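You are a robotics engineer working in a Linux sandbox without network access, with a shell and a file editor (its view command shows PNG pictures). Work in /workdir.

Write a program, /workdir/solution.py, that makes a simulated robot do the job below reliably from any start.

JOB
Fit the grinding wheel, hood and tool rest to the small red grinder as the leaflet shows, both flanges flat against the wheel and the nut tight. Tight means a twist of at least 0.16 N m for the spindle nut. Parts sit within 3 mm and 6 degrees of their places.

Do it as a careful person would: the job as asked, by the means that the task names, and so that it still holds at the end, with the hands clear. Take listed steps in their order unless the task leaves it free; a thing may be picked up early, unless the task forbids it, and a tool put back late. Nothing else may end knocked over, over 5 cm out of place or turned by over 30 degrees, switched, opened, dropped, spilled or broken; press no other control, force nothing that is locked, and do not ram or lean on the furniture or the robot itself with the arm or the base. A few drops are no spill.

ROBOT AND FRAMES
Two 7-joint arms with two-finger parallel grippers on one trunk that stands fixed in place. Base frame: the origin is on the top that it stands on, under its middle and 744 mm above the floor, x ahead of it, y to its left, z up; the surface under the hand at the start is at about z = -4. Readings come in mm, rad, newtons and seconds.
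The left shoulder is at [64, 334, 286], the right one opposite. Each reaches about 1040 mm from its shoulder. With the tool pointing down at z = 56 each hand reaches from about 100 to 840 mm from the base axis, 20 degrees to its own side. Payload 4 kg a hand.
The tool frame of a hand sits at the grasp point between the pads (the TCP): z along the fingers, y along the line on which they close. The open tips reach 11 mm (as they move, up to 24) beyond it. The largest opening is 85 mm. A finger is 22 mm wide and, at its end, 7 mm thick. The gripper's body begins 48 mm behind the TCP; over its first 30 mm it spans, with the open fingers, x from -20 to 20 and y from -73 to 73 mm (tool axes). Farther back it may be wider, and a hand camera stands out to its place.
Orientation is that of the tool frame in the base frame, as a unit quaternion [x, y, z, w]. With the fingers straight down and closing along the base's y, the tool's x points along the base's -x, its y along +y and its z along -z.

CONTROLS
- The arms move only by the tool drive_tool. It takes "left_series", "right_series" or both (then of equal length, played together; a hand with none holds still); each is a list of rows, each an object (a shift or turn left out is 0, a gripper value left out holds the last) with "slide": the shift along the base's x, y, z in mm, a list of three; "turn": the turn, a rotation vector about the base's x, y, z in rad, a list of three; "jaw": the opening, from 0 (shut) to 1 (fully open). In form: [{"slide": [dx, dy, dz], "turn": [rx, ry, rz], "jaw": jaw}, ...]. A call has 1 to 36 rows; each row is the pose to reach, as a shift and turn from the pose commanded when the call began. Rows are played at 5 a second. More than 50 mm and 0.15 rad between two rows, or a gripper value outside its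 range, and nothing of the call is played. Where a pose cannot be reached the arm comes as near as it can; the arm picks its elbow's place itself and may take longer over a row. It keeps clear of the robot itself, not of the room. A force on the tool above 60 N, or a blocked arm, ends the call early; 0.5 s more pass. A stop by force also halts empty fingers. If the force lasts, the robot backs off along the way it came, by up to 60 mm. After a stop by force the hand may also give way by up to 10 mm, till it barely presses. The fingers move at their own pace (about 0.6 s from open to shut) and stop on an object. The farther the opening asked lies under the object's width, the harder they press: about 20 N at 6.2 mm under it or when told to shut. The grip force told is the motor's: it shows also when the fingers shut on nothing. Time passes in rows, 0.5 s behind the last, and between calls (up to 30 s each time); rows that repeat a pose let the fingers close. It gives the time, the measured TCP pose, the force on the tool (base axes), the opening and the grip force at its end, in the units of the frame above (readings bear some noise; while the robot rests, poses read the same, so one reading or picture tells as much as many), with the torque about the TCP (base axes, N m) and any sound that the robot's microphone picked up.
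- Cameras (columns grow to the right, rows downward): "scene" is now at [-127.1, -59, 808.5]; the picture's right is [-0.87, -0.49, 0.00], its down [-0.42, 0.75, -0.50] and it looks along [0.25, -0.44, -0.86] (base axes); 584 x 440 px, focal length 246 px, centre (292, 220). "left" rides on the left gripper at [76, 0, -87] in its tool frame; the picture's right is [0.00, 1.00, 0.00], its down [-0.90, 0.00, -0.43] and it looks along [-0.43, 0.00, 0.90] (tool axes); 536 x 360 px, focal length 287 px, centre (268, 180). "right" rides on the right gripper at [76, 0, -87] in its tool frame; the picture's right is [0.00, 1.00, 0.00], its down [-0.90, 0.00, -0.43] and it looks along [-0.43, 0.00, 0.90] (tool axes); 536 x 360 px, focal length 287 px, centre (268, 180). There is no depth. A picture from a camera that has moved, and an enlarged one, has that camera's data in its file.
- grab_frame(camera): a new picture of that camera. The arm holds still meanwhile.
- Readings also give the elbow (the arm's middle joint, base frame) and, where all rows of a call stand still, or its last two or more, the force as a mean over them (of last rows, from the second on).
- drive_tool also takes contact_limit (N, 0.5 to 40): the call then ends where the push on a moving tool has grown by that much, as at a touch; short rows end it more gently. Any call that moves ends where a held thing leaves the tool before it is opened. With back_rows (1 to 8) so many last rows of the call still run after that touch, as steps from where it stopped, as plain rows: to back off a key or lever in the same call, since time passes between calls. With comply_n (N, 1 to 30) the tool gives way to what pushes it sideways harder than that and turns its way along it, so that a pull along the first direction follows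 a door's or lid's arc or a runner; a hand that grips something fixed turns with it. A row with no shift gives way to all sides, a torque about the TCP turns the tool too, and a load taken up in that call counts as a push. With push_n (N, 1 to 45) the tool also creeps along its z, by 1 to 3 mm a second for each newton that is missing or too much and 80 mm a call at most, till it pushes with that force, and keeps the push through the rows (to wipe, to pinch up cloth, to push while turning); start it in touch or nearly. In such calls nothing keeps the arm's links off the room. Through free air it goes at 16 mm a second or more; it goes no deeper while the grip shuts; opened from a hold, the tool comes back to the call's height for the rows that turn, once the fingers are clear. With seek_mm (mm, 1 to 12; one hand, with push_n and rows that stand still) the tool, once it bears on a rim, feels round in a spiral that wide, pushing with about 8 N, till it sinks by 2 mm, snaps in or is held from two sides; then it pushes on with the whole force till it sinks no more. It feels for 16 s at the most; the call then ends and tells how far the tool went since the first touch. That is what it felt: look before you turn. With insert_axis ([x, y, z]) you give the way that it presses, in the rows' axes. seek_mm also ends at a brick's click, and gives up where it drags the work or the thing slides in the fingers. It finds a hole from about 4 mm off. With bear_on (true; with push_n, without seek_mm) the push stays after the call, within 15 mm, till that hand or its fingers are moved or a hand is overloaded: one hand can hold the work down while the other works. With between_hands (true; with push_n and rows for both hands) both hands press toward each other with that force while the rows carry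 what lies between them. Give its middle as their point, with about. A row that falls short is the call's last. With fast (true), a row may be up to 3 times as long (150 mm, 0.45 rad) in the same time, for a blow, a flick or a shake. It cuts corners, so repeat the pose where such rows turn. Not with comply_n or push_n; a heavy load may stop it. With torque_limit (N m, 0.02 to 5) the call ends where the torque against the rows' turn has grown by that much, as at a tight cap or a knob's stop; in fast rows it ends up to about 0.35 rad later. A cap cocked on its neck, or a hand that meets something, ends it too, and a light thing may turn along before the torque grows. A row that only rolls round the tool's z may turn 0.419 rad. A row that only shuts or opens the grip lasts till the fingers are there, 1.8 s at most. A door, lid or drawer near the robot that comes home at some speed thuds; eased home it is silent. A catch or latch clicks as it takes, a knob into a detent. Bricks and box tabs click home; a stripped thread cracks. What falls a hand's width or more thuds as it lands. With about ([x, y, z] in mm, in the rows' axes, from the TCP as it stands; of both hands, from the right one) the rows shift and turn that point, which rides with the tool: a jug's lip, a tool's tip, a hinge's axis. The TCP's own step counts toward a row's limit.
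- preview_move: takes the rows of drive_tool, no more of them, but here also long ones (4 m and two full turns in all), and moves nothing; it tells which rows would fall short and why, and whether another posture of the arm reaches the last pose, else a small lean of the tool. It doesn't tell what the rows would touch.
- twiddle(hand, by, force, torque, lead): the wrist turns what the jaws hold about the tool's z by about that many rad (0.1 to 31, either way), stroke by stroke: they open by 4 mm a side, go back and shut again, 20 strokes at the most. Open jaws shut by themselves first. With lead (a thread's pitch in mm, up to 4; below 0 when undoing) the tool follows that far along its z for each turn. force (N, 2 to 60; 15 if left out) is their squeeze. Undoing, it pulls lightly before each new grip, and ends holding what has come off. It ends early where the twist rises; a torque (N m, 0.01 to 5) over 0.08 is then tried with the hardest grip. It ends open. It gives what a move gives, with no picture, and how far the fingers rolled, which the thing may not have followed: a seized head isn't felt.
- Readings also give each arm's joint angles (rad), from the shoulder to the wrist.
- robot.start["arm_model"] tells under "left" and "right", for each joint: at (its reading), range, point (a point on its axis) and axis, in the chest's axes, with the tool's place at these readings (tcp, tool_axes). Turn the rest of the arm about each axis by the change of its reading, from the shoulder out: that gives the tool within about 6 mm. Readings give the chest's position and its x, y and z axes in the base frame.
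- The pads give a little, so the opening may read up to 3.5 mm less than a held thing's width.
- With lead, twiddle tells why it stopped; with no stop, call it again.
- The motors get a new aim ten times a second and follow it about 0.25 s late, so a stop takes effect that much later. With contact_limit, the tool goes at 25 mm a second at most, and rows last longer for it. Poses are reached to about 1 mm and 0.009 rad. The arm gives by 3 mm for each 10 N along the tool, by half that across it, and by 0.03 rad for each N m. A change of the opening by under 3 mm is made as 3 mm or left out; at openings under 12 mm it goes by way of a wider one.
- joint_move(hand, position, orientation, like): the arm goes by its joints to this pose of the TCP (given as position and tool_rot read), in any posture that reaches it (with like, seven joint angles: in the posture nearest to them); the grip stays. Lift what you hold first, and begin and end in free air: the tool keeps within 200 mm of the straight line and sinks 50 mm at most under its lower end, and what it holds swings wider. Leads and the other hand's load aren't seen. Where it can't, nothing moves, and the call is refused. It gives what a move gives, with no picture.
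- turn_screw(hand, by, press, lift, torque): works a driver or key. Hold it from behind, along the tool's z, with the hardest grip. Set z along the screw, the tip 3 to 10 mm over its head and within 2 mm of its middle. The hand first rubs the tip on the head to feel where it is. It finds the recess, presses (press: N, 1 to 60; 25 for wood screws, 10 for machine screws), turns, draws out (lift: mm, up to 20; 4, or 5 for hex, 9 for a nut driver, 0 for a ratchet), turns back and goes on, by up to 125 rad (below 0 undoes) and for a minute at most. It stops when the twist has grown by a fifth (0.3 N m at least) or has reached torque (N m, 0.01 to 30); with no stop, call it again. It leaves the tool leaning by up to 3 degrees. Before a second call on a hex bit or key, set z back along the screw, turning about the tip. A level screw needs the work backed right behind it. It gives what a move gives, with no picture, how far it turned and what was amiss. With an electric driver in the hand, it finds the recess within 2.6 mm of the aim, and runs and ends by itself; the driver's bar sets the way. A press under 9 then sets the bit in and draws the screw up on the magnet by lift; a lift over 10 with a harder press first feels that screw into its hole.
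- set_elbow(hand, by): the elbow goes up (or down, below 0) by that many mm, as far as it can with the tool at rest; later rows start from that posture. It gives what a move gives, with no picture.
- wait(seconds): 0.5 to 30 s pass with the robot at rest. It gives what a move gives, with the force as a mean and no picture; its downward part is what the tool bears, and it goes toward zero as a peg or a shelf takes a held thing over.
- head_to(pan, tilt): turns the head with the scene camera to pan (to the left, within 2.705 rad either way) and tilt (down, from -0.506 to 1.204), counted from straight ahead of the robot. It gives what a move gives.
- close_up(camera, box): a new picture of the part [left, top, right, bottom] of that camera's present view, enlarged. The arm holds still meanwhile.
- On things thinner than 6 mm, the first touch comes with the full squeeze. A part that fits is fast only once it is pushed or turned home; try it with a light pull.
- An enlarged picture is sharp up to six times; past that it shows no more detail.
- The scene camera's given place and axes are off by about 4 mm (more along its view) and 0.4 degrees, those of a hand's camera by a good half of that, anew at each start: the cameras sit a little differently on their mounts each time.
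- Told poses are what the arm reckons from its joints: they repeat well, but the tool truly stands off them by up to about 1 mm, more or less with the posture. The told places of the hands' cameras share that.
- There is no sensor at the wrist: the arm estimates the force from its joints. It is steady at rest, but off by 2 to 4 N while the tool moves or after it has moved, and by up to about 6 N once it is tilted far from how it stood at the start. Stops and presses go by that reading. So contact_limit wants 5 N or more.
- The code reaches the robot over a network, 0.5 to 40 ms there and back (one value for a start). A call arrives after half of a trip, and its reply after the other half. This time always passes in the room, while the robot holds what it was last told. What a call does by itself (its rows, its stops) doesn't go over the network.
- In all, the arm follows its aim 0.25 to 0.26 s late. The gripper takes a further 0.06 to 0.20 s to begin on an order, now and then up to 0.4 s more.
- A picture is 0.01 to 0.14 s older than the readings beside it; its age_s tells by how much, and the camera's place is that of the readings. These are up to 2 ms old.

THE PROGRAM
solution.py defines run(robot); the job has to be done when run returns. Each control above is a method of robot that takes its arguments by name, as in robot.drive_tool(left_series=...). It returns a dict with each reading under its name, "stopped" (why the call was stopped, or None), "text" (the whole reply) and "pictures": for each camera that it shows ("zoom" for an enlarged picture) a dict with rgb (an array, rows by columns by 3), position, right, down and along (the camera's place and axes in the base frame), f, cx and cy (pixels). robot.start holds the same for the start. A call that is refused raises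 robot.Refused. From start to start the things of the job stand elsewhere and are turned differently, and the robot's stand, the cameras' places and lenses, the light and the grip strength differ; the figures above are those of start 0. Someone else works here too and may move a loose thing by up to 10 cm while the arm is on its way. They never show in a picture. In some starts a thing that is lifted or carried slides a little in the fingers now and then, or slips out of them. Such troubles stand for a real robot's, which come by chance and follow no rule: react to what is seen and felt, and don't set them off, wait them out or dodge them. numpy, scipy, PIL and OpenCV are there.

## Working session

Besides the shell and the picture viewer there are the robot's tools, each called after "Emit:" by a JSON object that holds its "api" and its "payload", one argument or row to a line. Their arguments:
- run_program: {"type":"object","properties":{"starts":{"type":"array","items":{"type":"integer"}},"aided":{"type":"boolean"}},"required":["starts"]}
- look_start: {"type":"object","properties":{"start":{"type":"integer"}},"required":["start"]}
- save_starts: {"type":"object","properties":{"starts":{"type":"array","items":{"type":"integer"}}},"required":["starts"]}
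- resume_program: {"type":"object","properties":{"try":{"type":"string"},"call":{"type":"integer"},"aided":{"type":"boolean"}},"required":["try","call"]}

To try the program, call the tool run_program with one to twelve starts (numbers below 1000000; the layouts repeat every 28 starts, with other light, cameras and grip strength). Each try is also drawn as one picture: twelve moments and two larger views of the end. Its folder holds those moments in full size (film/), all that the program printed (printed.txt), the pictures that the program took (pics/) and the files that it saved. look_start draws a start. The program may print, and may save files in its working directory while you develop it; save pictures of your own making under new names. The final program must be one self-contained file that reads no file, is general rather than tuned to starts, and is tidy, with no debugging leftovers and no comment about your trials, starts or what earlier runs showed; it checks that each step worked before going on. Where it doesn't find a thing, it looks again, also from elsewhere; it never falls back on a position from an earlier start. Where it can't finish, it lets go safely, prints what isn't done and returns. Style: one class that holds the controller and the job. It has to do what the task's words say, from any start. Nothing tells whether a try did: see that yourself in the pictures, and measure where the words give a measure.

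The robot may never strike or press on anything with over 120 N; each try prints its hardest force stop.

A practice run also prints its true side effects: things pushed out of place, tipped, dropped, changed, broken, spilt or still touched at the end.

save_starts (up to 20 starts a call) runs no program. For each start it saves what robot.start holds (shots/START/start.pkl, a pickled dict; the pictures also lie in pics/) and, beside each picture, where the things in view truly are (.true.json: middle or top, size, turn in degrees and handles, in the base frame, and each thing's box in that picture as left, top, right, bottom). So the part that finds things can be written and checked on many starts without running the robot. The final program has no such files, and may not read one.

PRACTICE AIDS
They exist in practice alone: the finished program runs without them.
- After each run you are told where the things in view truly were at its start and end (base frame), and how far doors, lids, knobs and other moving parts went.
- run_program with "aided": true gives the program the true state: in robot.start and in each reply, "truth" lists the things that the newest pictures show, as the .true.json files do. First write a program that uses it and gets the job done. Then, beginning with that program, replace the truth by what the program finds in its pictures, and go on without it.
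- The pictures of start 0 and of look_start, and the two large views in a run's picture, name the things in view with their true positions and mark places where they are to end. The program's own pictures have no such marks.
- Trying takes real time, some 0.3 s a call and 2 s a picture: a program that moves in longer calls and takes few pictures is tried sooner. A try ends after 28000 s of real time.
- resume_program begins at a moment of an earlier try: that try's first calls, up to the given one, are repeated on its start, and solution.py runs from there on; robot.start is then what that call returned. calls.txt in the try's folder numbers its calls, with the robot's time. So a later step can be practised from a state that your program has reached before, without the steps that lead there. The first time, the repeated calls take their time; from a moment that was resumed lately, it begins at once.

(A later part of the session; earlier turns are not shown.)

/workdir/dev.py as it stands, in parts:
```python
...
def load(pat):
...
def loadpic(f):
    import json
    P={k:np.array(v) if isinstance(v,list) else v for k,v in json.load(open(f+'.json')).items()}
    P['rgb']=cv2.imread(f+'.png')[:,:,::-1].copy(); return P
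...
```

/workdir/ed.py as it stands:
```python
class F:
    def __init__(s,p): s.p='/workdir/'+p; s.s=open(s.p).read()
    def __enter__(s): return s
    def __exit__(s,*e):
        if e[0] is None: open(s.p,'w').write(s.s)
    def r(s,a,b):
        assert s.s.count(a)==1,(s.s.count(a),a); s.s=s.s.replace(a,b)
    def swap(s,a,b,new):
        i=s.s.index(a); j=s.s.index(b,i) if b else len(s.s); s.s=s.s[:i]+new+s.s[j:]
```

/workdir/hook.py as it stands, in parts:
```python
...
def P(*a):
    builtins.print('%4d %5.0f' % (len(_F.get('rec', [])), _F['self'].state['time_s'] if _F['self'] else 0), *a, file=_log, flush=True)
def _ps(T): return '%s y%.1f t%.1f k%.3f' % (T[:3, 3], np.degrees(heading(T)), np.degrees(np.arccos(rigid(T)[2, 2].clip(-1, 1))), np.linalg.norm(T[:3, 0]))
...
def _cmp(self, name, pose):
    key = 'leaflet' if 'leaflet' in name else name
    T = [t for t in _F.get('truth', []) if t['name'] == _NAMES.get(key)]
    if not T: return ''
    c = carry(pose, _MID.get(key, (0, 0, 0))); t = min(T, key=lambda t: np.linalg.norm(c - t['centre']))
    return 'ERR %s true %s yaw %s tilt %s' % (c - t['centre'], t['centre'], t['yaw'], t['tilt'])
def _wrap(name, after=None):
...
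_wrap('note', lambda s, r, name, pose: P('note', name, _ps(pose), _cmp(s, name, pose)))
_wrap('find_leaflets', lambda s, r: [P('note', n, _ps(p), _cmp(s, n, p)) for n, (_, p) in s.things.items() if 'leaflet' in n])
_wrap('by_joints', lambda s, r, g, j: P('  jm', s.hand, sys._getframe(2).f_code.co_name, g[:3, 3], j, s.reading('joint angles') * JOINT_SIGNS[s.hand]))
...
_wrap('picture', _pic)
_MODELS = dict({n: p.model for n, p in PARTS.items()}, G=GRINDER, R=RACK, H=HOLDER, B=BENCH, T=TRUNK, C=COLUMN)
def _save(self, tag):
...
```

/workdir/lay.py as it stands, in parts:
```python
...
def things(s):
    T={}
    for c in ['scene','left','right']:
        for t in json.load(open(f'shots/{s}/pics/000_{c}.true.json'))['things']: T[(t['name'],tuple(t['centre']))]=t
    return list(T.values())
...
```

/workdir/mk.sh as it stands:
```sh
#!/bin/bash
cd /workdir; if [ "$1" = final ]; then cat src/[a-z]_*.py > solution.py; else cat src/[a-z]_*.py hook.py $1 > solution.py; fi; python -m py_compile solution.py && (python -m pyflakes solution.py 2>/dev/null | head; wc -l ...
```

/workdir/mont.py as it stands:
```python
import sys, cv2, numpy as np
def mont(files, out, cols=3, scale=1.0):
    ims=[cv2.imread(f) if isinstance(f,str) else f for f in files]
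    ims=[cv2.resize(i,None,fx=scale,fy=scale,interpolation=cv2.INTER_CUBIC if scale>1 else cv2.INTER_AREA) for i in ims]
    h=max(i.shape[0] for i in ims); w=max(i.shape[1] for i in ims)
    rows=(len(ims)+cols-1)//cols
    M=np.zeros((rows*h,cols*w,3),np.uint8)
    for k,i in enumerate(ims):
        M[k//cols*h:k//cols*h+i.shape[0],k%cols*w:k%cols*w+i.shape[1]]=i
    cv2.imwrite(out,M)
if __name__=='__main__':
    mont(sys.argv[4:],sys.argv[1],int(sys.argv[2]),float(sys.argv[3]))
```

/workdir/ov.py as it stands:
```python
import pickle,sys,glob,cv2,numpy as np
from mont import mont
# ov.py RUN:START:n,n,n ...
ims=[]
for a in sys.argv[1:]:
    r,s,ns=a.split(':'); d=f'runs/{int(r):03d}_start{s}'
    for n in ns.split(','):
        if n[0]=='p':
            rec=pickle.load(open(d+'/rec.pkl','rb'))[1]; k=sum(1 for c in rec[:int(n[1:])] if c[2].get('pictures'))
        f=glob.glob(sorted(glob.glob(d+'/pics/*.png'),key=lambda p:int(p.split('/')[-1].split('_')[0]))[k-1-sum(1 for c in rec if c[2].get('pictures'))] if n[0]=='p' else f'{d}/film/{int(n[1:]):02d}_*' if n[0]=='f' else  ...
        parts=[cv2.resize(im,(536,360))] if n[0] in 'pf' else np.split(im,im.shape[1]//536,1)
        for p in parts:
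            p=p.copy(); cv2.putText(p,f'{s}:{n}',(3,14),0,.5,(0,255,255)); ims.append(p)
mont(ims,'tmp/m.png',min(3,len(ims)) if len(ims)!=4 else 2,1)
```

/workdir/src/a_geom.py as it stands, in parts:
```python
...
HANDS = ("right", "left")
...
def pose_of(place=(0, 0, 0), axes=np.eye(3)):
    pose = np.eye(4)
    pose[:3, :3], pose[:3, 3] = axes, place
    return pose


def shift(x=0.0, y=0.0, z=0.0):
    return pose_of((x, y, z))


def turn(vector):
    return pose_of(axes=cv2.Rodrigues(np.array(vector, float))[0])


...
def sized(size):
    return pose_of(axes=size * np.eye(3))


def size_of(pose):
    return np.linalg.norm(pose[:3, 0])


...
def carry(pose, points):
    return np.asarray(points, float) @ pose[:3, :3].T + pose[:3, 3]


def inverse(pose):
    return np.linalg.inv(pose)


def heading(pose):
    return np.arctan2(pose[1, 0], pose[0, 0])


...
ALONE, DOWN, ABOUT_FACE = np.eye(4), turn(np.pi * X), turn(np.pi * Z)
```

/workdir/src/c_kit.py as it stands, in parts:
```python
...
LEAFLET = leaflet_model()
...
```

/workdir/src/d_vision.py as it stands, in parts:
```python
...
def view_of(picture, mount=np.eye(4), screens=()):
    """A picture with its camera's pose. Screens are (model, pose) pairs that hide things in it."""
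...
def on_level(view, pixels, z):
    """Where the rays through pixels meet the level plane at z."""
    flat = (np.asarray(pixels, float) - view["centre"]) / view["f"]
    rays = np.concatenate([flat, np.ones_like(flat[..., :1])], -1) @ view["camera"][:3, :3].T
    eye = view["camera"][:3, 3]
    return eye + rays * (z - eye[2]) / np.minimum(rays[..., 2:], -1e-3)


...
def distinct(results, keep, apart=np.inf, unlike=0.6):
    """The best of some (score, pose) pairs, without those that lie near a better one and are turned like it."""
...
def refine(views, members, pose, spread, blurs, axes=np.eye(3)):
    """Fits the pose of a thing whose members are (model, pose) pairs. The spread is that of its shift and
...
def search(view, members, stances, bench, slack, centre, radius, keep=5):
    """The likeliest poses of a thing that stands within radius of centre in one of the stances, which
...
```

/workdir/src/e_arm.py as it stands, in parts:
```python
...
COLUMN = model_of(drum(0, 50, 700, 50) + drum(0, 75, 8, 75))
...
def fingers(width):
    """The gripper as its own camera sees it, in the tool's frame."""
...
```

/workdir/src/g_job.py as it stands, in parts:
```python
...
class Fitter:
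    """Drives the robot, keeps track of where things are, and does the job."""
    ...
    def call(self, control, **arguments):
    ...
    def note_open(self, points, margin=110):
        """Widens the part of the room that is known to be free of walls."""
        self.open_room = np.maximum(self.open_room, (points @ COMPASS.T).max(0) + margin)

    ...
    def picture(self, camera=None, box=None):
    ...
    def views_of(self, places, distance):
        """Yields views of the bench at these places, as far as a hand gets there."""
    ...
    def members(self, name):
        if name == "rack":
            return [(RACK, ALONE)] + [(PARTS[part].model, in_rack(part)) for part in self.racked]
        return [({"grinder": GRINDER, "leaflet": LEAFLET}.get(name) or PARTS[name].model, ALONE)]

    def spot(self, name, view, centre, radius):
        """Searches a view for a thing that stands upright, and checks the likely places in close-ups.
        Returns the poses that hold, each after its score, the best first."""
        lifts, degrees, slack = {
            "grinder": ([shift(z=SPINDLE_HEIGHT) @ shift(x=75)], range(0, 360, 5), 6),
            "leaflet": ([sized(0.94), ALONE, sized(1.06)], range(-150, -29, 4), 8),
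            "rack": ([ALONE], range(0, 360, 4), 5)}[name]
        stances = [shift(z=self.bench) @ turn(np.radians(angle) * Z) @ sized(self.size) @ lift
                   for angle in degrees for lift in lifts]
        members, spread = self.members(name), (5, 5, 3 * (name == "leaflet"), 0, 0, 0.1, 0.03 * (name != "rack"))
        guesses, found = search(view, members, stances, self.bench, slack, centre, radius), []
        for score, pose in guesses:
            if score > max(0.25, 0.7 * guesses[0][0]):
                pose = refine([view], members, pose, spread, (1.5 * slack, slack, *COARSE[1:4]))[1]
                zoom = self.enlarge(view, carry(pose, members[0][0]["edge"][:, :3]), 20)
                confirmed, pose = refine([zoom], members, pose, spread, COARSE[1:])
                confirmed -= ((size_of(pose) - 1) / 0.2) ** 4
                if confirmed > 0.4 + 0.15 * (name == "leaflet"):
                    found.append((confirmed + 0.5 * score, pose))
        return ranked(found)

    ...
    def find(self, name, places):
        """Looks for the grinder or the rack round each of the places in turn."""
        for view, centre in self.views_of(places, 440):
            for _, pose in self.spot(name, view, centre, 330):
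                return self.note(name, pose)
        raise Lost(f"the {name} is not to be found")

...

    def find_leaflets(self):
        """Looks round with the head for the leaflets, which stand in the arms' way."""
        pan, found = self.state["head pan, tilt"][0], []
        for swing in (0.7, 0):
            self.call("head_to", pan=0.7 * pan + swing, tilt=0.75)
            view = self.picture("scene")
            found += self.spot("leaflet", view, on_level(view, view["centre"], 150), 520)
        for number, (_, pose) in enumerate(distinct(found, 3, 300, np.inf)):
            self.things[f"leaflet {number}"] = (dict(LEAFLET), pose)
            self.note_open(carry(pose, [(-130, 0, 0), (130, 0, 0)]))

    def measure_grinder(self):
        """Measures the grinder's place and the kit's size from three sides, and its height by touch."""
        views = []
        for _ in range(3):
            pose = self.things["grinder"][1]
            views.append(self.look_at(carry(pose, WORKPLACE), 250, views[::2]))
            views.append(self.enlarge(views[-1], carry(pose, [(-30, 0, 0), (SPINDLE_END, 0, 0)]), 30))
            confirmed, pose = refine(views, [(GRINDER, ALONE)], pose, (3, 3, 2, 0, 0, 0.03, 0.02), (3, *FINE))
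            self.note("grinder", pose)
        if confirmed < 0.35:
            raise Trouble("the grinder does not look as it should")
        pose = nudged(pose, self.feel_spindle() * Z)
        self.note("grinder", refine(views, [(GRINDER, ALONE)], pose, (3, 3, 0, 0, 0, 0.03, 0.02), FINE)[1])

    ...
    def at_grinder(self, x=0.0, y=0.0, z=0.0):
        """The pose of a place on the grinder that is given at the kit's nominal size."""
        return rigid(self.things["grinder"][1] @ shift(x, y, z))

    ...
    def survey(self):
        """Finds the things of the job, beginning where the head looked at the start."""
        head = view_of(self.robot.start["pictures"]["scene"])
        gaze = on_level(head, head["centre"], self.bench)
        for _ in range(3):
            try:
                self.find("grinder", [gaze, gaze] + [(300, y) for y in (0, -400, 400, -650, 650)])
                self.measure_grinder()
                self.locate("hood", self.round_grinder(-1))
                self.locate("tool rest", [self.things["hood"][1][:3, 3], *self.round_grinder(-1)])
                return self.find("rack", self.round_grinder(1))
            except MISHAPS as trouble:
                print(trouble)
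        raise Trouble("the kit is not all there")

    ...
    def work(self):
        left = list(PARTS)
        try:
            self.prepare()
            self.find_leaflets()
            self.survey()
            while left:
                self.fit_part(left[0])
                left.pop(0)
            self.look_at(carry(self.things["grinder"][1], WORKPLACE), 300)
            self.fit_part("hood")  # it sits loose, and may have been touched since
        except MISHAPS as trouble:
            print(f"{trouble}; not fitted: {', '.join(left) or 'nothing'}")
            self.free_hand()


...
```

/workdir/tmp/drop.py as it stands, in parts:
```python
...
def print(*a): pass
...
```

View /workdir/tmp/m.png

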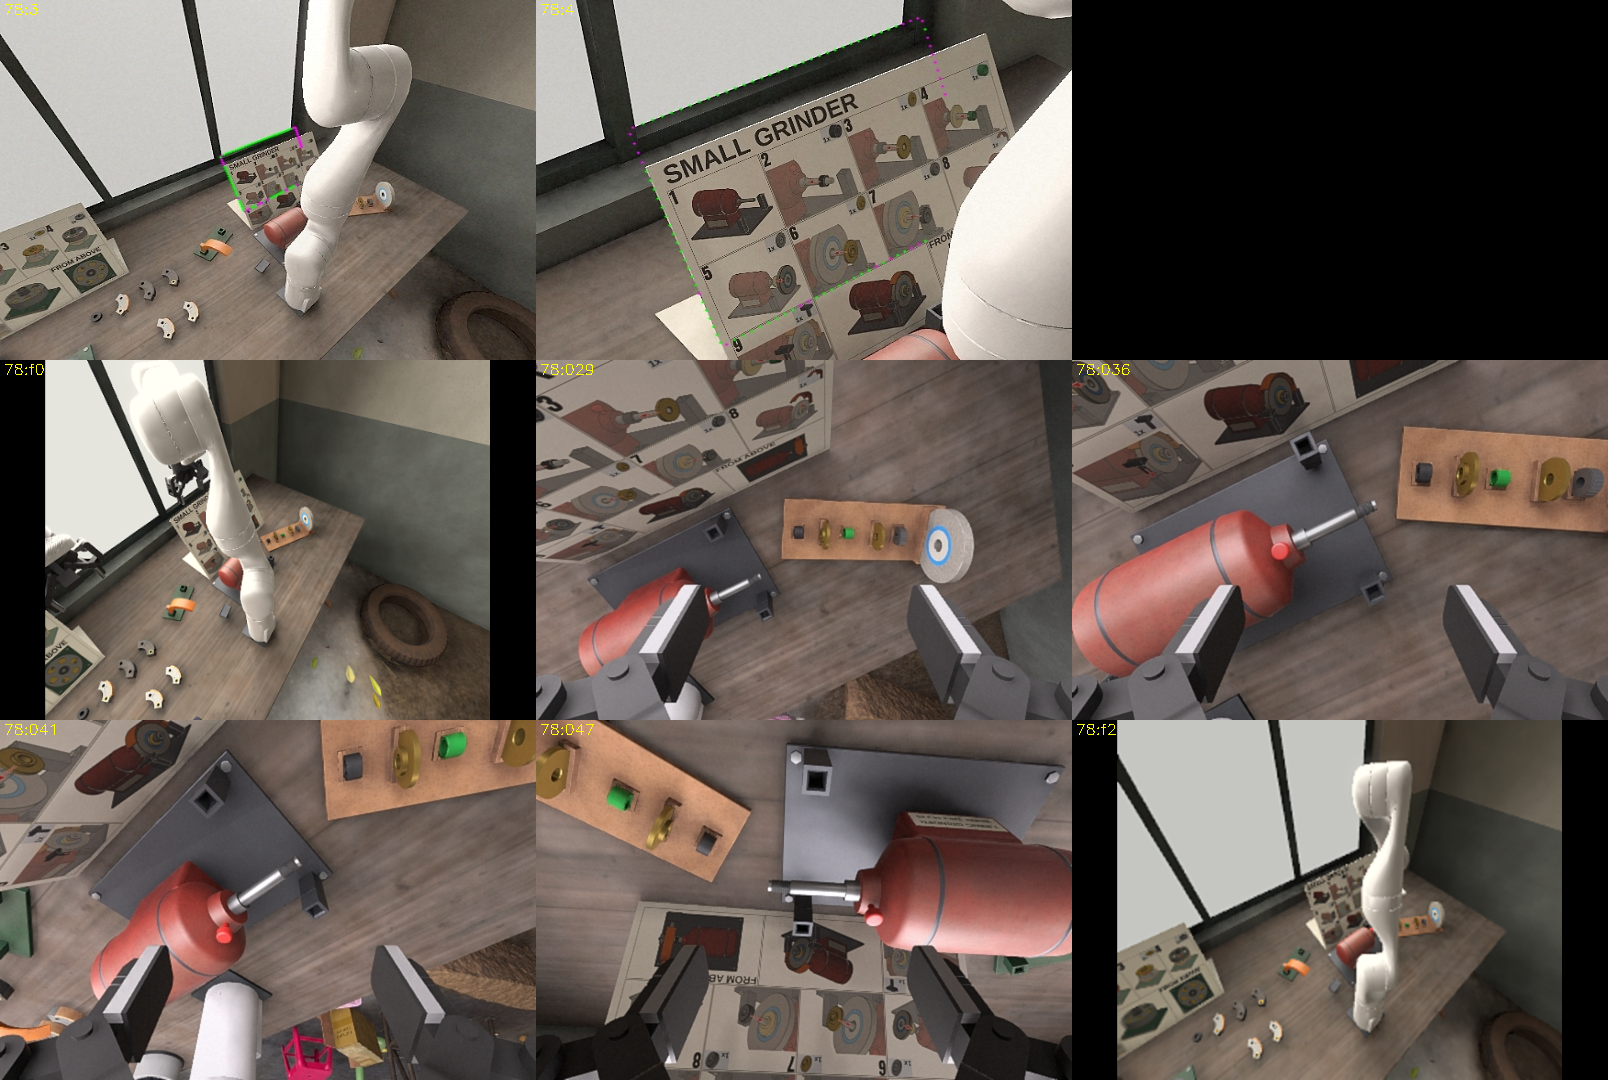

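```bash
cd /workdir && cat runs/040_start78/pics/029_right.json | head -c 600; echo; ls runs/040_start78/pics | head -20 | tr '\n' ' '; head -c 400 runs/040_start78/pics/017_scene.json; echo; cat dev.py | head -30; cat > tmp/lf0.py <<'E'
import pickle,glob,re,numpy as np
T={}
for d in sorted(glob.glob('runs/0[34]*/rec.pkl')):
    s=int(re.search(r'start(\d+)',d)[1]); st,rec=pickle.load(open(d,'rb'))
    for R in [st]+[r[2] for r in rec[:45]]:
        for t in R.get('truth',[]):
            if t['name']=='leaflet':
                L=T.setdefault(s%28,[])
                if all(np.linalg.norm(np.subtract(t['centre'],c))>200 for c,_ in L): L.append((t['centre'],t['yaw']))
pickle.dump(T,open('tmp/leaf.pkl','wb')); print(len(T),[len(v) for v in T.values()])
for d in sorted(glob.glob('runs/0[34]*/log.txt')):
    s=int(re.search(r'start(\d+)',d)[1]); txt=open(d).read()
    N=[np.array(m.split(),float) for m in re.findall(r'note leaflet \d \[(.*?)\]',txt)]; G=re.findall(r'note grinder \[(.*?)\]',txt)
    if not G: continue
    g=np.array(G[-1].split(),float); L=sorted(T[s%28],key=lambda l:np.linalg.norm(l[0]-g))
    e=[min([np.linalg.norm((n-l[0])[:2]) for n in N],default=999) for l in L]
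    if e[0]>18 or len(N)>sum(x<150 for x in e): print(d,np.round(e),len(N))
E
python - < tmp/lf0.py
```

```text
{"position": [390.4, -722.7, 447.8], "right": [-0.4795, -0.8654, 0.1455], "down": [-0.7982, 0.4991, 0.3375], "along": [-0.3646, 0.0457, -0.9301], "f": 286.8, "cx": 268.0, "cy": 180.0, "age_s": 0.031}
000_left.json 000_left.png 000_right.json 000_right.png 000_scene.json 000_scene.png 002_zoom.json 002_zoom.png 004_right.json 004_right.png 008_zoom.json 008_zoom.png 010_left.json 010_left.png 014_scene.json 014_scene.png 015_zoom.json 015_zoom.png 017_scene.json 017_scene.png {"position": [-97.8, -56.0, 830.7], "right": [-0.6688, -0.7434, 0.0], "down": [-0.5079, 0.457, -0.7302], "along": [0.5428, -0.4884, -0.6832], "f": 280.8, "cx": 292.0, "cy": 220.0, "age_s": 0.048}
import glob,pickle,cv2,numpy as np
from mont import mont
from scipy.spatial.transform import Rotation as Rot
np.set_printoptions(suppress=True,precision=2,linewidth=160)
def load(pat):
    out=[]
    for f in sorted(glob.glob(pat)):
        P=pickle.load(open(f,'rb')); P['rgb']=cv2.imdecode(P.pop('png'),1); P['file']=f
        c=P['cam']
        if c!='scene':
            P['tp']=np.array(P['state'][c+'_position']); P['tR']=Rot.from_quat(P['state'][c+'_tool_rot']).as_matrix(); P['w']=P['state'][c+'_gripper_width']
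        out.append(P)
    return out
def bgr(P,g=1.0): return np.ascontiguousarray((255*(P['rgb'][:,:,::-1]/255.)**g).astype(np.uint8))
def _ray(P,uv):
    d=P['along']+((uv[0]-P['cx'])*P['right']+(uv[1]-P['cy'])*P['down'])/P['f']; return d/np.linalg.norm(d)
def tri(*obs):
    A=np.zeros((3,3)); b=np.zeros(3)
    for P,uv in obs:
        d=_ray(P,uv); M=np.eye(3)-np.outer(d,d); A+=M; b+=M@P['position']
    return np.linalg.solve(A,b)
def onplane(P,uv,X,n):
    d=_ray(P,uv); n=np.array(n,float); return P['position']+d*((np.array(X)-P['position'])@n)/(d@n)
def loadpic(f):
    import json
    P={k:np.array(v) if isinstance(v,list) else v for k,v in json.load(open(f+'.json')).items()}
    P['rgb']=cv2.imread(f+'.png')[:,:,::-1].copy(); return P
import os
for _f in sorted(glob.glob('/workdir/src/[a-g]_*.py')): exec(compile(open(_f).read(),_f,'exec'))
def overlay(view,items,k=1.5,g=.8):
28 [1, 2, 1, 2, 2, 1, 1, 1, 1, 1, 2, 1, 2, 2, 1, 1, 1, 1, 1, 1, 1, 1, 2, 1, 1, 1, 2, 1]
runs/030_start23/log.txt [3.] 2
runs/030_start27/log.txt [7.] 2
runs/031_start28/log.txt [3.] 2
runs/031_start29/log.txt [14.] 2
runs/031_start32/log.txt [89.] 1
runs/032_start36/log.txt [4.] 2
runs/032_start38/log.txt [2.] 2
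runs/033_start28/log.txt [5.] 2
runs/033_start36/log.txt [3.] 2
runs/033_start38/log.txt [2.] 2
runs/033_start42/log.txt [5.] 2
runs/034_start36/log.txt [5.] 2
runs/034_start42/log.txt [5.] 2
runs/034_start48/log.txt [4.] 2
runs/035_start50/log.txt [101.   1.] 2
runs/035_start51/log.txt [10.] 2
runs/035_start55/log.txt [6.] 2
runs/035_start56/log.txt [4.] 2
runs/035_start57/log.txt [7.] 2
runs/035_start59/log.txt [18.  5.] 2
runs/038_start115/log.txt [77.  3.] 2
runs/039_start64/log.txt [6.] 2
runs/039_start66/log.txt [11.] 2
runs/039_start67/log.txt [8.] 2
runs/039_start72/log.txt [4.] 2
runs/040_start70/log.txt [12.] 2
runs/040_start76/log.txt [3.] 2
runs/040_start78/log.txt [109.  10.] 2
runs/040_start79/log.txt [7.] 2
runs/040_start80/log.txt [880.  11.] 1
runs/040_start83/log.txt [7.] 2
runs/040_start84/log.txt [14.] 2
```

```bash
cd /workdir && cat > tmp/lf1.py <<'E'
from dev import *
import re,time,sys,json
T=pickle.load(open('tmp/leaf.pkl','rb'))
def case(d):
    s=int(re.search(r'start(\d+)',d)[1]); txt=open(d+'/log.txt').read()
    G=re.findall(r'note grinder \[(.*?)\] y(\S+) t\S+ k(\S+)',txt)
    if not G: return
    g=shift(*np.array(G[0][0].split(),float))@turn(np.radians(float(G[0][1]))*Z)@sized(float(G[0][2])); bench=g[2,3]-100*size_of(g)
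    st,rec=pickle.load(open(d+'/rec.pkl','rb'))
    cols=[(COLUMN,shift(*st['arm_model'][h]['point'][0][:2])@turn(-np.pi/2*Y)) for h in HANDS]
    files=sorted(glob.glob(d+'/pics/*.png'),key=lambda p:int(p.split('/')[-1].split('_')[0]))[3:]
    recs=[r for r in rec if r[2].get('pictures')]
    V=[]
    for f,(c,k,R) in zip(files[4:],recs[4:]):
        if c!='grab_frame': continue
        cam=k['camera']; scr=list(cols)
        if cam!='scene': scr+=[(fingers(R[cam+'_gripper_width']),pose_of(R[cam+'_position'],Rot.from_quat(R[cam+'_tool_rot']).as_matrix()))]
        V.append(view_of(loadpic(f[:-4]),screens=scr))
        if len(V)==6: break
    N=[shift(*np.array(a.split(),float))@turn(np.radians(float(y))*Z)@sized(float(k)) for a,y,k in re.findall(r'note leaflet \d \[(.*?)\] y(\S+) t\S+ k(\S+)',txt)]
    L=min(T[s%28],key=lambda l:np.linalg.norm(l[0]-g[:3,3]))
    return V,g,bench,N,L
def err(p,L): return np.hypot(*(p[:2,3]-L[0][:2]))
E
cat > tmp/lf2.py <<'E'
exec(open('tmp/lf1.py').read())
D=['runs/031_start32','runs/035_start50','runs/038_start115','runs/040_start78','runs/040_start80']+sorted(glob.glob('runs/039*')+glob.glob('runs/040*')+glob.glob('runs/035*'))
for d in D:
    c=case(d)
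    if not c: continue
    V,g,bench,N,L=c; t=time.process_time()
    stances=[shift(z=bench)@turn(np.radians(a)*Z)@sized(k) for a in range(-150,-29,4) for k in(.94,1,1.06)]
    mem=[(LEAFLET,ALONE)]; views=V[1:3]
    C=N+[p for _,p in search(V[2],mem,stances,bench,8,g[:3,3],400)]
    R=[refine(views,mem,p,(5,5,3,0,0,.1,.03),(12,8,5,3,2)) for p in C]
    print(d[5:],np.round(carry(inverse(g),L[0])[:2]),int(L[1]-np.degrees(heading(g))),' '.join('%.2f:%d'%(s,err(p,L)) for s,p in R),'%.1fs'%(time.process_time()-t))
E
python - < tmp/lf2.py
```

```text
Traceback (most recent call last):
  File "<stdin>", line 4, in <module>
  File "<string>", line 17, in case
KeyError: 'left_gripper_width'
```

```bash
cd /workdir && python - <<'E'
from ed import F
with F('tmp/lf1.py') as f:
    f.r("recs=[r for r in rec if r[2].get('pictures')]","""recs=[]; S=dict(st)
    for c,k,R in rec:
        S={**S,**R}
        if c in('grab_frame','close_up'): recs.append((c,k,S))""")
E
python - < tmp/lf2.py
```

```text
031_start32 [ 82. 230.] 8 0.64:85 0.68:22 0.36:34 0.38:152 0.41:200 0.23:280 1.0s
035_start50 [ 32. 218.] 0 0.87:845 0.44:101 0.34:30 0.68:15 0.44:96 0.37:199 0.67:9 0.9s
038_start115 [106. 264.] 15 0.78:923 0.63:77 0.21:332 0.20:291 0.41:357 0.23:295 0.23:503 0.8s
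040_start78 [ 29. 217.] 0 0.82:853 0.71:100 0.85:3 0.17:167 0.24:113 0.19:106 0.22:156 0.9s
040_start80 [ 58. 253.] -6 0.78:876 0.28:236 0.21:274 0.34:282 0.26:241 0.26:239 0.9s
035_start50 [ 32. 218.] 0 0.87:845 0.44:101 0.34:30 0.68:15 0.44:96 0.37:199 0.67:9 0.9s
035_start51 [-74. 276.] 10 0.92:755 0.79:14 0.25:499 0.23:352 0.23:348 0.17:508 0.32:479 0.8s
035_start52 [ 55. 252.] -6 0.78:2 0.80:874 0.65:13 0.49:30 0.20:260 0.25:455 0.23:207 0.7s
035_start53 [ 36. 284.] 0 0.89:851 0.69:1 0.65:24 0.36:61 0.69:1 0.48:94 0.29:199 0.8s
035_start54 [111. 319.] 6 0.77:11 0.17:614 0.18:548 0.20:432 0.18:561 0.10:308 0.9s
035_start55 [ 93. 258.] 10 0.88:901 0.78:7 0.17:614 0.26:624 0.25:531 0.12:614 0.34:496 0.8s
035_start56 [-23. 293.] -5 0.81:1 0.78:799 0.19:493 0.27:521 0.26:387 0.26:529 0.12:271 0.8s
035_start57 [-13. 314.] -8 0.81:7 0.85:809 0.24:332 0.22:294 0.19:385 0.19:323 0.20:395 0.8s
035_start58 [160. 233.] -10 0.79:6 0.25:121 0.13:510 0.28:111 0.78:6 0.23:147 0.9s
035_start59 [106. 262.] 15 0.68:921 0.57:14 0.23:311 0.27:263 0.18:391 0.25:286 0.39:250 0.9s
035_start60 [ 81. 231.] 8 0.65:16 0.56:20 0.60:27 0.15:268 0.23:263 0.21:243 1.0s
035_start61 [ 90. 202.] -21 0.82:912 0.69:7 0.69:6 0.26:23 0.25:57 0.24:30 0.23:95 0.9s
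039_start62 [137. 256.] 2 0.83:929 0.85:1 0.36:487 0.29:493 0.41:505 0.23:395 0.34:307 0.8s
039_start63 [ 64. 292.] 2 0.75:10 0.27:304 0.62:11 0.17:236 0.24:284 0.31:328 1.0s
039_start64 [-12. 317.] 8 0.83:4 0.83:810 0.81:3 0.30:458 0.18:140 0.24:391 0.22:403 1.0s
039_start65 [-81. 288.] 8 0.84:11 0.84:4 0.31:471 0.21:305 0.30:274 0.29:245 1.0s
039_start66 [-38. 284.] -1 0.92:7 0.86:777 0.92:4 0.59:67 0.65:117 0.59:48 0.32:91 0.9s
039_start67 [-33. 294.] 1 0.81:4 0.80:786 0.10:337 0.31:327 0.34:288 0.15:461 0.22:509 1.0s
039_start68 [ 31. 312.] -4 0.90:7 0.23:515 0.18:450 0.20:368 0.24:398 0.25:582 1.0s
039_start69 [ 82. 305.] -6 0.89:3 0.22:388 0.21:317 0.17:438 0.11:430 0.10:455 0.9s
039_start71 [144. 320.] 6 0.79:948 0.79:7 0.19:427 0.17:499 0.20:341 0.21:467 0.20:365 0.8s
039_start72 [ 20. 344.] 4 0.82:2 0.85:832 0.32:574 0.14:398 0.30:583 0.36:594 0.14:612 0.9s
039_start73 [ 82. 334.] 0 0.73:6 0.58:21 0.11:543 0.24:133 0.24:224 0.19:110 0.9s
040_start70 [ -5. 299.] 6 0.93:8 0.79:821 0.19:153 0.17:184 0.71:25 0.20:514 0.31:538 1.0s
040_start74 [-36. 270.] -3 0.82:6 0.14:514 0.11:336 0.82:6 0.11:413 0.43:100 1.0s
040_start75 [ 42. 286.] -2 0.85:845 0.75:9 0.16:557 0.17:514 0.23:321 0.39:385 0.13:594 0.8s
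040_start76 [100. 313.] 12 0.88:5 0.86:918 0.16:550 0.27:674 0.26:587 0.21:639 0.22:672 0.9s
040_start77 [ 42. 324.] -3 0.88:1 0.17:532 0.18:387 0.13:623 0.15:566 0.15:396 1.0s
040_start78 [ 29. 217.] 0 0.82:853 0.71:100 0.85:3 0.17:167 0.24:113 0.19:106 0.22:156 0.9s
040_start79 [-72. 277.] 10 0.86:11 0.83:734 0.16:570 0.24:508 0.08:475 0.13:550 0.18:448 0.8s
040_start80 [ 58. 253.] -6 0.78:876 0.28:236 0.21:274 0.34:282 0.26:241 0.26:239 1.0s
040_start81 [ 36. 283.] 1 0.80:847 0.84:3 0.68:22 0.34:28 0.84:3 0.24:303 0.32:290 0.8s
040_start82 [110. 322.] 6 0.73:0 0.10:308 0.12:576 0.75:0 0.15:406 0.10:549 1.0s
040_start83 [ 92. 256.] 10 0.80:898 0.87:8 0.15:530 0.43:491 0.19:508 0.17:584 0.22:528 0.8s
040_start84 [-20. 294.] -5 0.85:788 0.74:13 0.20:673 0.14:661 0.21:679 0.22:554 0.14:658 0.8s
```

```bash
cd /workdir && python - <<'E'
from ed import F
with F('src/g_job.py') as f:
    f.swap('    def find_leaflets(self):','    def measure_grinder(self):','''    def head_views(self):
        """Yields views of the bench from the head, each with the place that it looks at."""
        for swing in (0.7, 0):
            self.call("head_to", pan=0.7 * self.robot.start["head pan, tilt"][0] + swing, tilt=0.75)
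            view = self.picture("scene")
            yield view, on_level(view, view["centre"], 150)

    def find_leaflets(self, views, radius):
        """Keeps the arms clear, from now on, of every place where these views show a leaflet."""
        found = [entry for view, centre in views for entry in self.spot("leaflet", view, centre, radius)]
        for _, pose in distinct(found, 3, 300, np.inf):
            self.things[f"leaflet at {pose[:2, 3].round()}"] = (LEAFLET, pose)
            self.note_open(carry(pose, [(-130, 0, 0), (130, 0, 0)]))

''')
    f.r('''        guesses, found = search(view, members''','''        view = dict(view, screens=[screen for screen in view["screens"] if screen[0] is not members[0][0]])
        guesses, found = search(view, members''')
    f.r('''                self.measure_grinder()
''','''                self.find_leaflets(self.views_of([self.at_grinder(30, 150)[:3, 3]], 480), 260)
                self.measure_grinder()
''')
    f.r('''            self.find_leaflets()
''','')
    f.r('''        for _ in range(3):
            try:
                self.find("grinder"''','''        self.find_leaflets(self.head_views(), 520)
        for _ in range(3):
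            try:
                self.find("grinder"''')
with F('hook.py') as f:
    f.r("_wrap('find_leaflets', lambda s, r:","_wrap('find_leaflets', lambda s, r, *a:")
    f.r("P('note', n, _ps(p), _cmp(s, n, p))","P('note leaflet 0', _ps(p), _cmp(s, n, p))")
    f.r("C=COLUMN)","C=COLUMN, L=LEAFLET)")
E
cat > tmp/stop.py <<'E'

def _stop(self): raise KeyboardInterrupt
class _Stop(Exception): pass
def _stop(self): raise _Stop
Fitter.measure_grinder = _stop
_w = Fitter.work
def _w2(self):
    try: _w(self)
    except _Stop: pass
    self.robot.head_to(pan=2.6, tilt=-0.4); self.robot.grab_frame(camera='scene')
Fitter.work = _w2
E
./mk.sh tmp/stop.py
```

```text
1841 solution.py
```

Emit:
{"api": "run_program", "payload": {
  "starts": [32,50,78,80,115,76,72,61],
  "aided": true
}}

```text
start 32: the program ran to its end; ended at 45 s after 39 calls; force stops 0; side effects: none; picture: runs/041_start32/film.png
truly, at the start (base frame, mm): spacer collar middle [168.0, 2.0, 22.0], turned 28.0 degrees; wheel flange middle [189.0, -37.0, 34.0], turned -152.0 degrees; reducing bush middle [212.0, -80.0, 20.0], turned 28.0 degrees; grinding wheel middle [284.0, -215.0, 74.0], turned 28.0 degrees; wheel flange middle [237.0, -127.0, 34.0], turned 28.0 degrees; tool rest middle [310.0, 497.0, 30.0], turned -51.0 degrees; wheel hood middle [359.0, 450.0, 74.0], turned -89.0 degrees; spindle nut middle [258.0, -165.0, 27.0], turned 28.0 degrees; leaflet middle [527.0, 67.0, 142.0], turned -81.0 degrees; wheel rack middle [229.0, -111.0, 16.0], turned -62.0 degrees; peg holder middle [423.0, 394.0, 17.0], turned -89.0 degrees; burnt clutch shoe middle [385.0, 661.0, 10.0], turned -82.0 degrees
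truly, at the end (base frame, mm): spacer collar middle [168.0, 2.0, 22.0], turned 28.0 degrees; wheel flange middle [189.0, -37.0, 34.0], turned -152.0 degrees; grinding wheel middle [284.0, -215.0, 74.0], turned 28.0 degrees; tool rest middle [310.0, 497.0, 30.0], turned -51.0 degrees; wheel hood middle [359.0, 450.0, 74.0], turned -89.0 degrees; spindle nut middle [258.0, -165.0, 27.0], turned 28.0 degrees; leaflet middle [527.0, 67.0, 142.0], turned -81.0 degrees

start 50: the program ran to its end; ended at 41 s after 37 calls; force stops 0; side effects: none; picture: runs/041_start50/film.png
truly, at the start (base frame, mm): spacer collar middle [236.0, -699.0, 15.0], turned -33.0 degrees; wheel flange middle [214.0, -732.0, 26.0], turned 147.0 degrees; reducing bush middle [190.0, -769.0, 13.0], turned -33.0 degrees; grinding wheel middle [113.0, -885.0, 62.0], turned -33.0 degrees; wheel flange middle [163.0, -810.0, 26.0], turned -33.0 degrees; tool rest middle [200.0, -303.0, 22.0], turned 101.0 degrees; wheel hood middle [335.0, -220.0, 62.0], turned -70.0 degrees; spindle nut middle [142.0, -843.0, 20.0], turned -33.0 degrees; burnt clutch shoe middle [379.0, -70.0, 5.0], turned -87.0 degrees; burnt clutch shoe middle [385.0, 5.0, 5.0], turned -94.0 degrees; relined clutch shoe middle [391.0, 78.0, 4.0], turned -107.0 degrees; peg holder middle [406.0, -249.0, 11.0], turned -70.0 degrees; knurled nut middle [405.0, 149.0, 1.0], turned -94.0 degrees; relined clutch shoe middle [235.0, -61.0, 4.0], turned -98.0 degrees; leaflet middle [600.0, 226.0, 126.0], turned -94.0 degrees; relined clutch shoe middle [240.0, 14.0, 4.0], turned -89.0 degrees
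truly, at the end (base frame, mm): spacer collar middle [236.0, -699.0, 15.0], turned -33.0 degrees; wheel flange middle [214.0, -732.0, 26.0], turned 147.0 degrees; reducing bush middle [190.0, -769.0, 13.0], turned -33.0 degrees; grinding wheel middle [113.0, -885.0, 62.0], turned -33.0 degrees; wheel flange middle [163.0, -810.0, 26.0], turned -33.0 degrees; tool rest middle [200.0, -303.0, 22.0], turned 101.0 degrees; wheel hood middle [335.0, -220.0, 62.0], turned -70.0 degrees; spindle nut middle [142.0, -843.0, 20.0], turned -33.0 degrees; leaflet middle [437.0, -608.0, 126.0], turned -95.0 degrees

start 78: the program ran to its end; ended at 47 s after 38 calls; force stops 0; side effects: none; picture: runs/041_start78/film.png
truly, at the start (base frame, mm): wheel flange middle [215.0, -732.0, 26.0], turned 147.0 degrees; grinding wheel middle [114.0, -885.0, 62.0], turned -33.0 degrees; wheel flange middle [163.0, -810.0, 26.0], turned -33.0 degrees; tool rest middle [200.0, -303.0, 22.0], turned 101.0 degrees; wheel hood middle [336.0, -220.0, 62.0], turned -70.0 degrees; spindle nut middle [142.0, -843.0, 20.0], turned -33.0 degrees; leaflet middle [437.0, -608.0, 126.0], turned -95.0 degrees; burnt clutch shoe middle [379.0, -70.0, 5.0], turned -87.0 degrees; burnt clutch shoe middle [385.0, 5.0, 5.0], turned -94.0 degrees; relined clutch shoe middle [235.0, -61.0, 4.0], turned -98.0 degrees; relined clutch shoe middle [391.0, 78.0, 4.0], turned -107.0 degrees; relined clutch shoe middle [240.0, 14.0, 4.0], turned -89.0 degrees; peg holder middle [407.0, -249.0, 11.0], turned -70.0 degrees
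truly, at the end (base frame, mm): spacer collar middle [236.0, -699.0, 15.0], turned -33.0 degrees; wheel flange middle [215.0, -732.0, 26.0], turned 147.0 degrees; reducing bush middle [190.0, -769.0, 13.0], turned -33.0 degrees; grinding wheel middle [114.0, -885.0, 62.0], turned -33.0 degrees; wheel flange middle [163.0, -810.0, 26.0], turned -33.0 degrees; tool rest middle [200.0, -303.0, 22.0], turned 101.0 degrees; wheel hood middle [336.0, -220.0, 62.0], turned -70.0 degrees; spindle nut middle [142.0, -843.0, 20.0], turned -33.0 degrees; leaflet middle [437.0, -608.0, 126.0], turned -95.0 degrees

start 80: the program ran to its end; ended at 44 s after 39 calls; force stops 0; side effects: none; picture: runs/041_start80/film.png
truly, at the start (base frame, mm): wheel flange middle [139.0, -771.0, 31.0], turned 176.0 degrees; grinding wheel middle [124.0, -963.0, 68.0], turned -4.0 degrees; wheel flange middle [131.0, -868.0, 31.0], turned -4.0 degrees; tool rest middle [199.0, -263.0, 37.0], turned -128.0 degrees; wheel hood middle [137.0, -158.0, 68.0], turned -74.0 degrees; spindle nut middle [128.0, -909.0, 24.0], turned -4.0 degrees; leaflet middle [521.0, 234.0, 142.0], turned -93.0 degrees; burnt clutch shoe middle [307.0, -67.0, 8.0], turned -86.0 degrees; burnt clutch shoe middle [311.0, 8.0, 8.0], turned -93.0 degrees; relined clutch shoe middle [315.0, 82.0, 8.0], turned -106.0 degrees; knurled nut middle [328.0, 153.0, 5.0], turned -93.0 degrees; peg holder middle [209.0, -193.0, 15.0], turned -74.0 degrees; leaflet middle [418.0, -634.0, 142.0], turned -99.0 degrees
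truly, at the end (base frame, mm): spacer collar middle [142.0, -730.0, 19.0], turned -4.0 degrees; wheel flange middle [139.0, -771.0, 31.0], turned 176.0 degrees; reducing bush middle [135.0, -817.0, 17.0], turned -4.0 degrees; grinding wheel middle [124.0, -963.0, 68.0], turned -4.0 degrees; wheel flange middle [131.0, -868.0, 31.0], turned -4.0 degrees; spindle nut middle [128.0, -909.0, 24.0], turned -4.0 degrees; leaflet middle [418.0, -634.0, 142.0], turned -99.0 degrees

start 115: the program ran to its end; ended at 42 s after 38 calls; force stops 0; side effects: none; picture: runs/041_start115/film.png
truly, at the start (base frame, mm): wheel flange middle [95.0, -701.0, 28.0], turned -174.0 degrees; grinding wheel middle [116.0, -892.0, 66.0], turned 6.0 degrees; wheel flange middle [105.0, -797.0, 28.0], turned 6.0 degrees; tool rest middle [308.0, -410.0, 32.0], turned -10.0 degrees; wheel hood middle [263.0, -185.0, 65.0], turned -124.0 degrees; spindle nut middle [110.0, -839.0, 21.0], turned 6.0 degrees; leaflet middle [491.0, -712.0, 135.0], turned -76.0 degrees; burnt clutch shoe middle [362.0, -24.0, 6.0], turned -91.0 degrees; burnt clutch shoe middle [360.0, -99.0, 6.0], turned -84.0 degrees; relined clutch shoe middle [365.0, 50.0, 5.0], turned -104.0 degrees; leaflet middle [567.0, 207.0, 135.0], turned -91.0 degrees; knurled nut middle [376.0, 121.0, 2.0], turned -91.0 degrees; relined clutch shoe middle [217.0, -22.0, 5.0], turned -86.0 degrees; relined clutch shoe middle [216.0, -97.0, 5.0], turned -95.0 degrees
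truly, at the end (base frame, mm): spacer collar middle [90.0, -660.0, 16.0], turned 6.0 degrees; grinding wheel middle [116.0, -892.0, 66.0], turned 6.0 degrees; wheel flange middle [105.0, -797.0, 28.0], turned 6.0 degrees; tool rest middle [308.0, -410.0, 32.0], turned -10.0 degrees; spindle nut middle [110.0, -839.0, 21.0], turned 6.0 degrees; leaflet middle [491.0, -712.0, 135.0], turned -76.0 degrees

start 76: the program ran to its end; ended at 46 s after 40 calls; force stops 0; side effects: none; picture: runs/041_start76/film.png
truly, at the start (base frame, mm): spacer collar middle [555.0, -459.0, 14.0], turned 46.0 degrees; wheel flange middle [584.0, -488.0, 26.0], turned -134.0 degrees; reducing bush middle [616.0, -519.0, 12.0], turned 46.0 degrees; grinding wheel middle [719.0, -619.0, 62.0], turned 46.0 degrees; wheel flange middle [652.0, -554.0, 26.0], turned 46.0 degrees; tool rest middle [369.0, -161.0, 22.0], turned -83.0 degrees; wheel hood middle [129.0, -163.0, 62.0], turned -35.0 degrees; spindle nut middle [681.0, -583.0, 19.0], turned 46.0 degrees; burnt clutch shoe middle [252.0, 70.0, 3.0], turned -45.0 degrees; peg holder middle [205.0, -145.0, 10.0], turned -35.0 degrees; relined clutch shoe middle [140.0, -21.0, 3.0], turned -56.0 degrees; burnt clutch shoe middle [207.0, 128.0, 10.0], turned 38.0 degrees; relined clutch shoe middle [93.0, 38.0, 3.0], turned -47.0 degrees
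truly, at the end (base frame, mm): spacer collar middle [555.0, -459.0, 14.0], turned 46.0 degrees; wheel flange middle [584.0, -488.0, 26.0], turned -134.0 degrees; reducing bush middle [616.0, -519.0, 12.0], turned 46.0 degrees; grinding wheel middle [719.0, -619.0, 62.0], turned 46.0 degrees; wheel flange middle [652.0, -554.0, 26.0], turned 46.0 degrees; tool rest middle [369.0, -161.0, 22.0], turned -83.0 degrees; spindle nut middle [681.0, -583.0, 19.0], turned 46.0 degrees; leaflet middle [771.0, -284.0, 118.0], turned -39.0 degrees

start 72: the program ran to its end; ended at 46 s after 37 calls; force stops 0; side effects: none; picture: runs/041_start72/film.png
truly, at the start (base frame, mm): spacer collar middle [438.0, -104.0, 17.0], turned -28.0 degrees; wheel flange middle [419.0, -139.0, 29.0], turned 152.0 degrees; reducing bush middle [398.0, -178.0, 16.0], turned -28.0 degrees; grinding wheel middle [332.0, -302.0, 65.0], turned -28.0 degrees; wheel flange middle [375.0, -222.0, 29.0], turned -28.0 degrees; tool rest middle [338.0, 352.0, 34.0], turned -18.0 degrees; wheel hood middle [252.0, 396.0, 65.0], turned -87.0 degrees; spindle nut middle [356.0, -257.0, 22.0], turned -28.0 degrees; wheel rack middle [383.0, -207.0, 12.0], turned -118.0 degrees; leaflet middle [619.0, 64.0, 129.0], turned -84.0 degrees; peg holder middle [312.0, 348.0, 13.0], turned -87.0 degrees
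truly, at the end (base frame, mm): spacer collar middle [438.0, -104.0, 17.0], turned -28.0 degrees; wheel flange middle [419.0, -139.0, 29.0], turned 152.0 degrees; reducing bush middle [398.0, -178.0, 16.0], turned -28.0 degrees; grinding wheel middle [332.0, -302.0, 65.0], turned -28.0 degrees; wheel flange middle [375.0, -222.0, 29.0], turned -28.0 degrees; tool rest middle [338.0, 352.0, 34.0], turned -18.0 degrees; wheel hood middle [252.0, 396.0, 65.0], turned -87.0 degrees; spindle nut middle [356.0, -257.0, 22.0], turned -28.0 degrees; leaflet middle [619.0, 64.0, 129.0], turned -84.0 degrees

start 61: the program ran to its end; ended at 46 s after 34 calls; force stops 0; side effects: none; picture: runs/041_start61/film.png
truly, at the start (base frame, mm): wheel flange middle [121.0, -780.0, 29.0], turned -167.0 degrees; grinding wheel middle [164.0, -966.0, 66.0], turned 13.0 degrees; wheel flange middle [143.0, -874.0, 29.0], turned 13.0 degrees; tool rest middle [227.0, -299.0, 25.0], turned -89.0 degrees; wheel hood middle [358.0, -194.0, 66.0], turned -81.0 degrees; spindle nut middle [152.0, -914.0, 22.0], turned 13.0 degrees; burnt clutch shoe middle [375.0, -69.0, 6.0], turned -80.0 degrees; burnt clutch shoe middle [371.0, 6.0, 6.0], turned -87.0 degrees; peg holder middle [424.0, -238.0, 13.0], turned -81.0 degrees; leaflet middle [498.0, -657.0, 122.0], turned -108.0 degrees; relined clutch shoe middle [368.0, 79.0, 6.0], turned -100.0 degrees; leaflet middle [557.0, 252.0, 122.0], turned -87.0 degrees; knurled nut middle [373.0, 151.0, 3.0], turned -87.0 degrees; relined clutch shoe middle [231.0, -79.0, 6.0], turned -91.0 degrees; relined clutch shoe middle [226.0, -4.0, 6.0], turned -82.0 degrees
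truly, at the end (base frame, mm): wheel flange middle [121.0, -780.0, 29.0], turned -167.0 degrees; reducing bush middle [131.0, -825.0, 15.0], turned 13.0 degrees; grinding wheel middle [164.0, -966.0, 66.0], turned 13.0 degrees; wheel flange middle [143.0, -874.0, 29.0], turned 13.0 degrees; tool rest middle [227.0, -299.0, 25.0], turned -89.0 degrees; wheel hood middle [358.0, -194.0, 66.0], turned -81.0 degrees; spindle nut middle [152.0, -914.0, 22.0], turned 13.0 degrees; leaflet middle [498.0, -657.0, 122.0], turned -108.0 degrees
```

```bash
cd /workdir && A=""; for d in runs/041*; do s=${d##*start}; echo "== $s"; awk '/note grinder/{f=1} f&&/note leaflet/' $d/log.txt | sed 's/.*k\([0-9.]*\) ERR/\1/;s/true.*//' | tr '\n' ';'; awk '/note grinder/{f=1} f&&/spot_leaflet/{printf "%s/%s ",$7,$8}' $d/log.txt; echo; n=$(awk '/note grinder/{f=1} f&&/spot_leaflet/{print $4; exit}' $d/log.txt); [ -n "$n" ] && A="$A 41:$s:$n"; done; python ov.py $A
```

```text
== 115
1.054 [0.4 2.8 1.5] ;0.951 [-15.2   8.6  -9.1] ;0.68/83 0.69/83 0.59/83 0.49/83 0.45/85 0.46/85 0.60/79 0.58/79 0.25/94 0.30/93 
== 32
1.084 [-5.2  3.4 -3.8] ;0.990 [ 61.2 -80.7 -18.8] ;0.42/109 0.38/108 0.73/78 0.71/78 0.75/81 0.73/81 0.50/94 0.57/94 0.73/69 0.77/69 
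== 50
0.988 [ 0.8 -0.7  0.2] ;0.916 [ 97.9 -23.9  -8.4] ;0.59/108 0.51/108 0.53/94 0.57/93 0.35/103 0.38/103 0.46/91 0.49/91 0.34/87 0.37/89 
== 61
0.958 [2.8 0.2 1.6] ;0.960 [ 4.5 -4.8  1.3] ;0.950 [ 1.9 -0.4  3.5] ;0.75/105 0.90/105 0.39/83 0.31/83 
== 72
1.000 [ 3.2 -2.4 -0.2] ;1.000 [-33.6 832.5  -1.1] ;0.58/76 0.50/76 0.31/64 0.23/65 0.51/74 0.55/74 0.21/99 0.14/101 0.29/66 0.23/68 
== 76
0.957 [-2.4  5.9  4.4] ;0.944 [-559.7  722.     3.5] ;0.928 [-81.7  64.9   8.2] ;0.80/80 0.87/81 0.44/79 0.53/80 0.22/111 0.25/111 0.22/103 0.21/102 0.53/82 0.58/83 
== 78
0.999 [171.9 837.6   1.4] ;0.919 [107.4 -25.5  -8.3] ;0.34/111 0.40/111 0.70/114 0.59/114 0.28/117 0.29/117 0.60/97 0.52/97 0.21/97 0.20/100 
== 80
1.091 [10.5  4.7 -1.9] ;0.896 [ 85.5   2.  -26.8] ;0.972 [ -5.6  19.5 -14.1] ;0.62/94 0.60/94 0.44/90 0.43/90 0.60/75 0.53/76 0.28/106 0.26/108 0.24/102 0.23/102 
```

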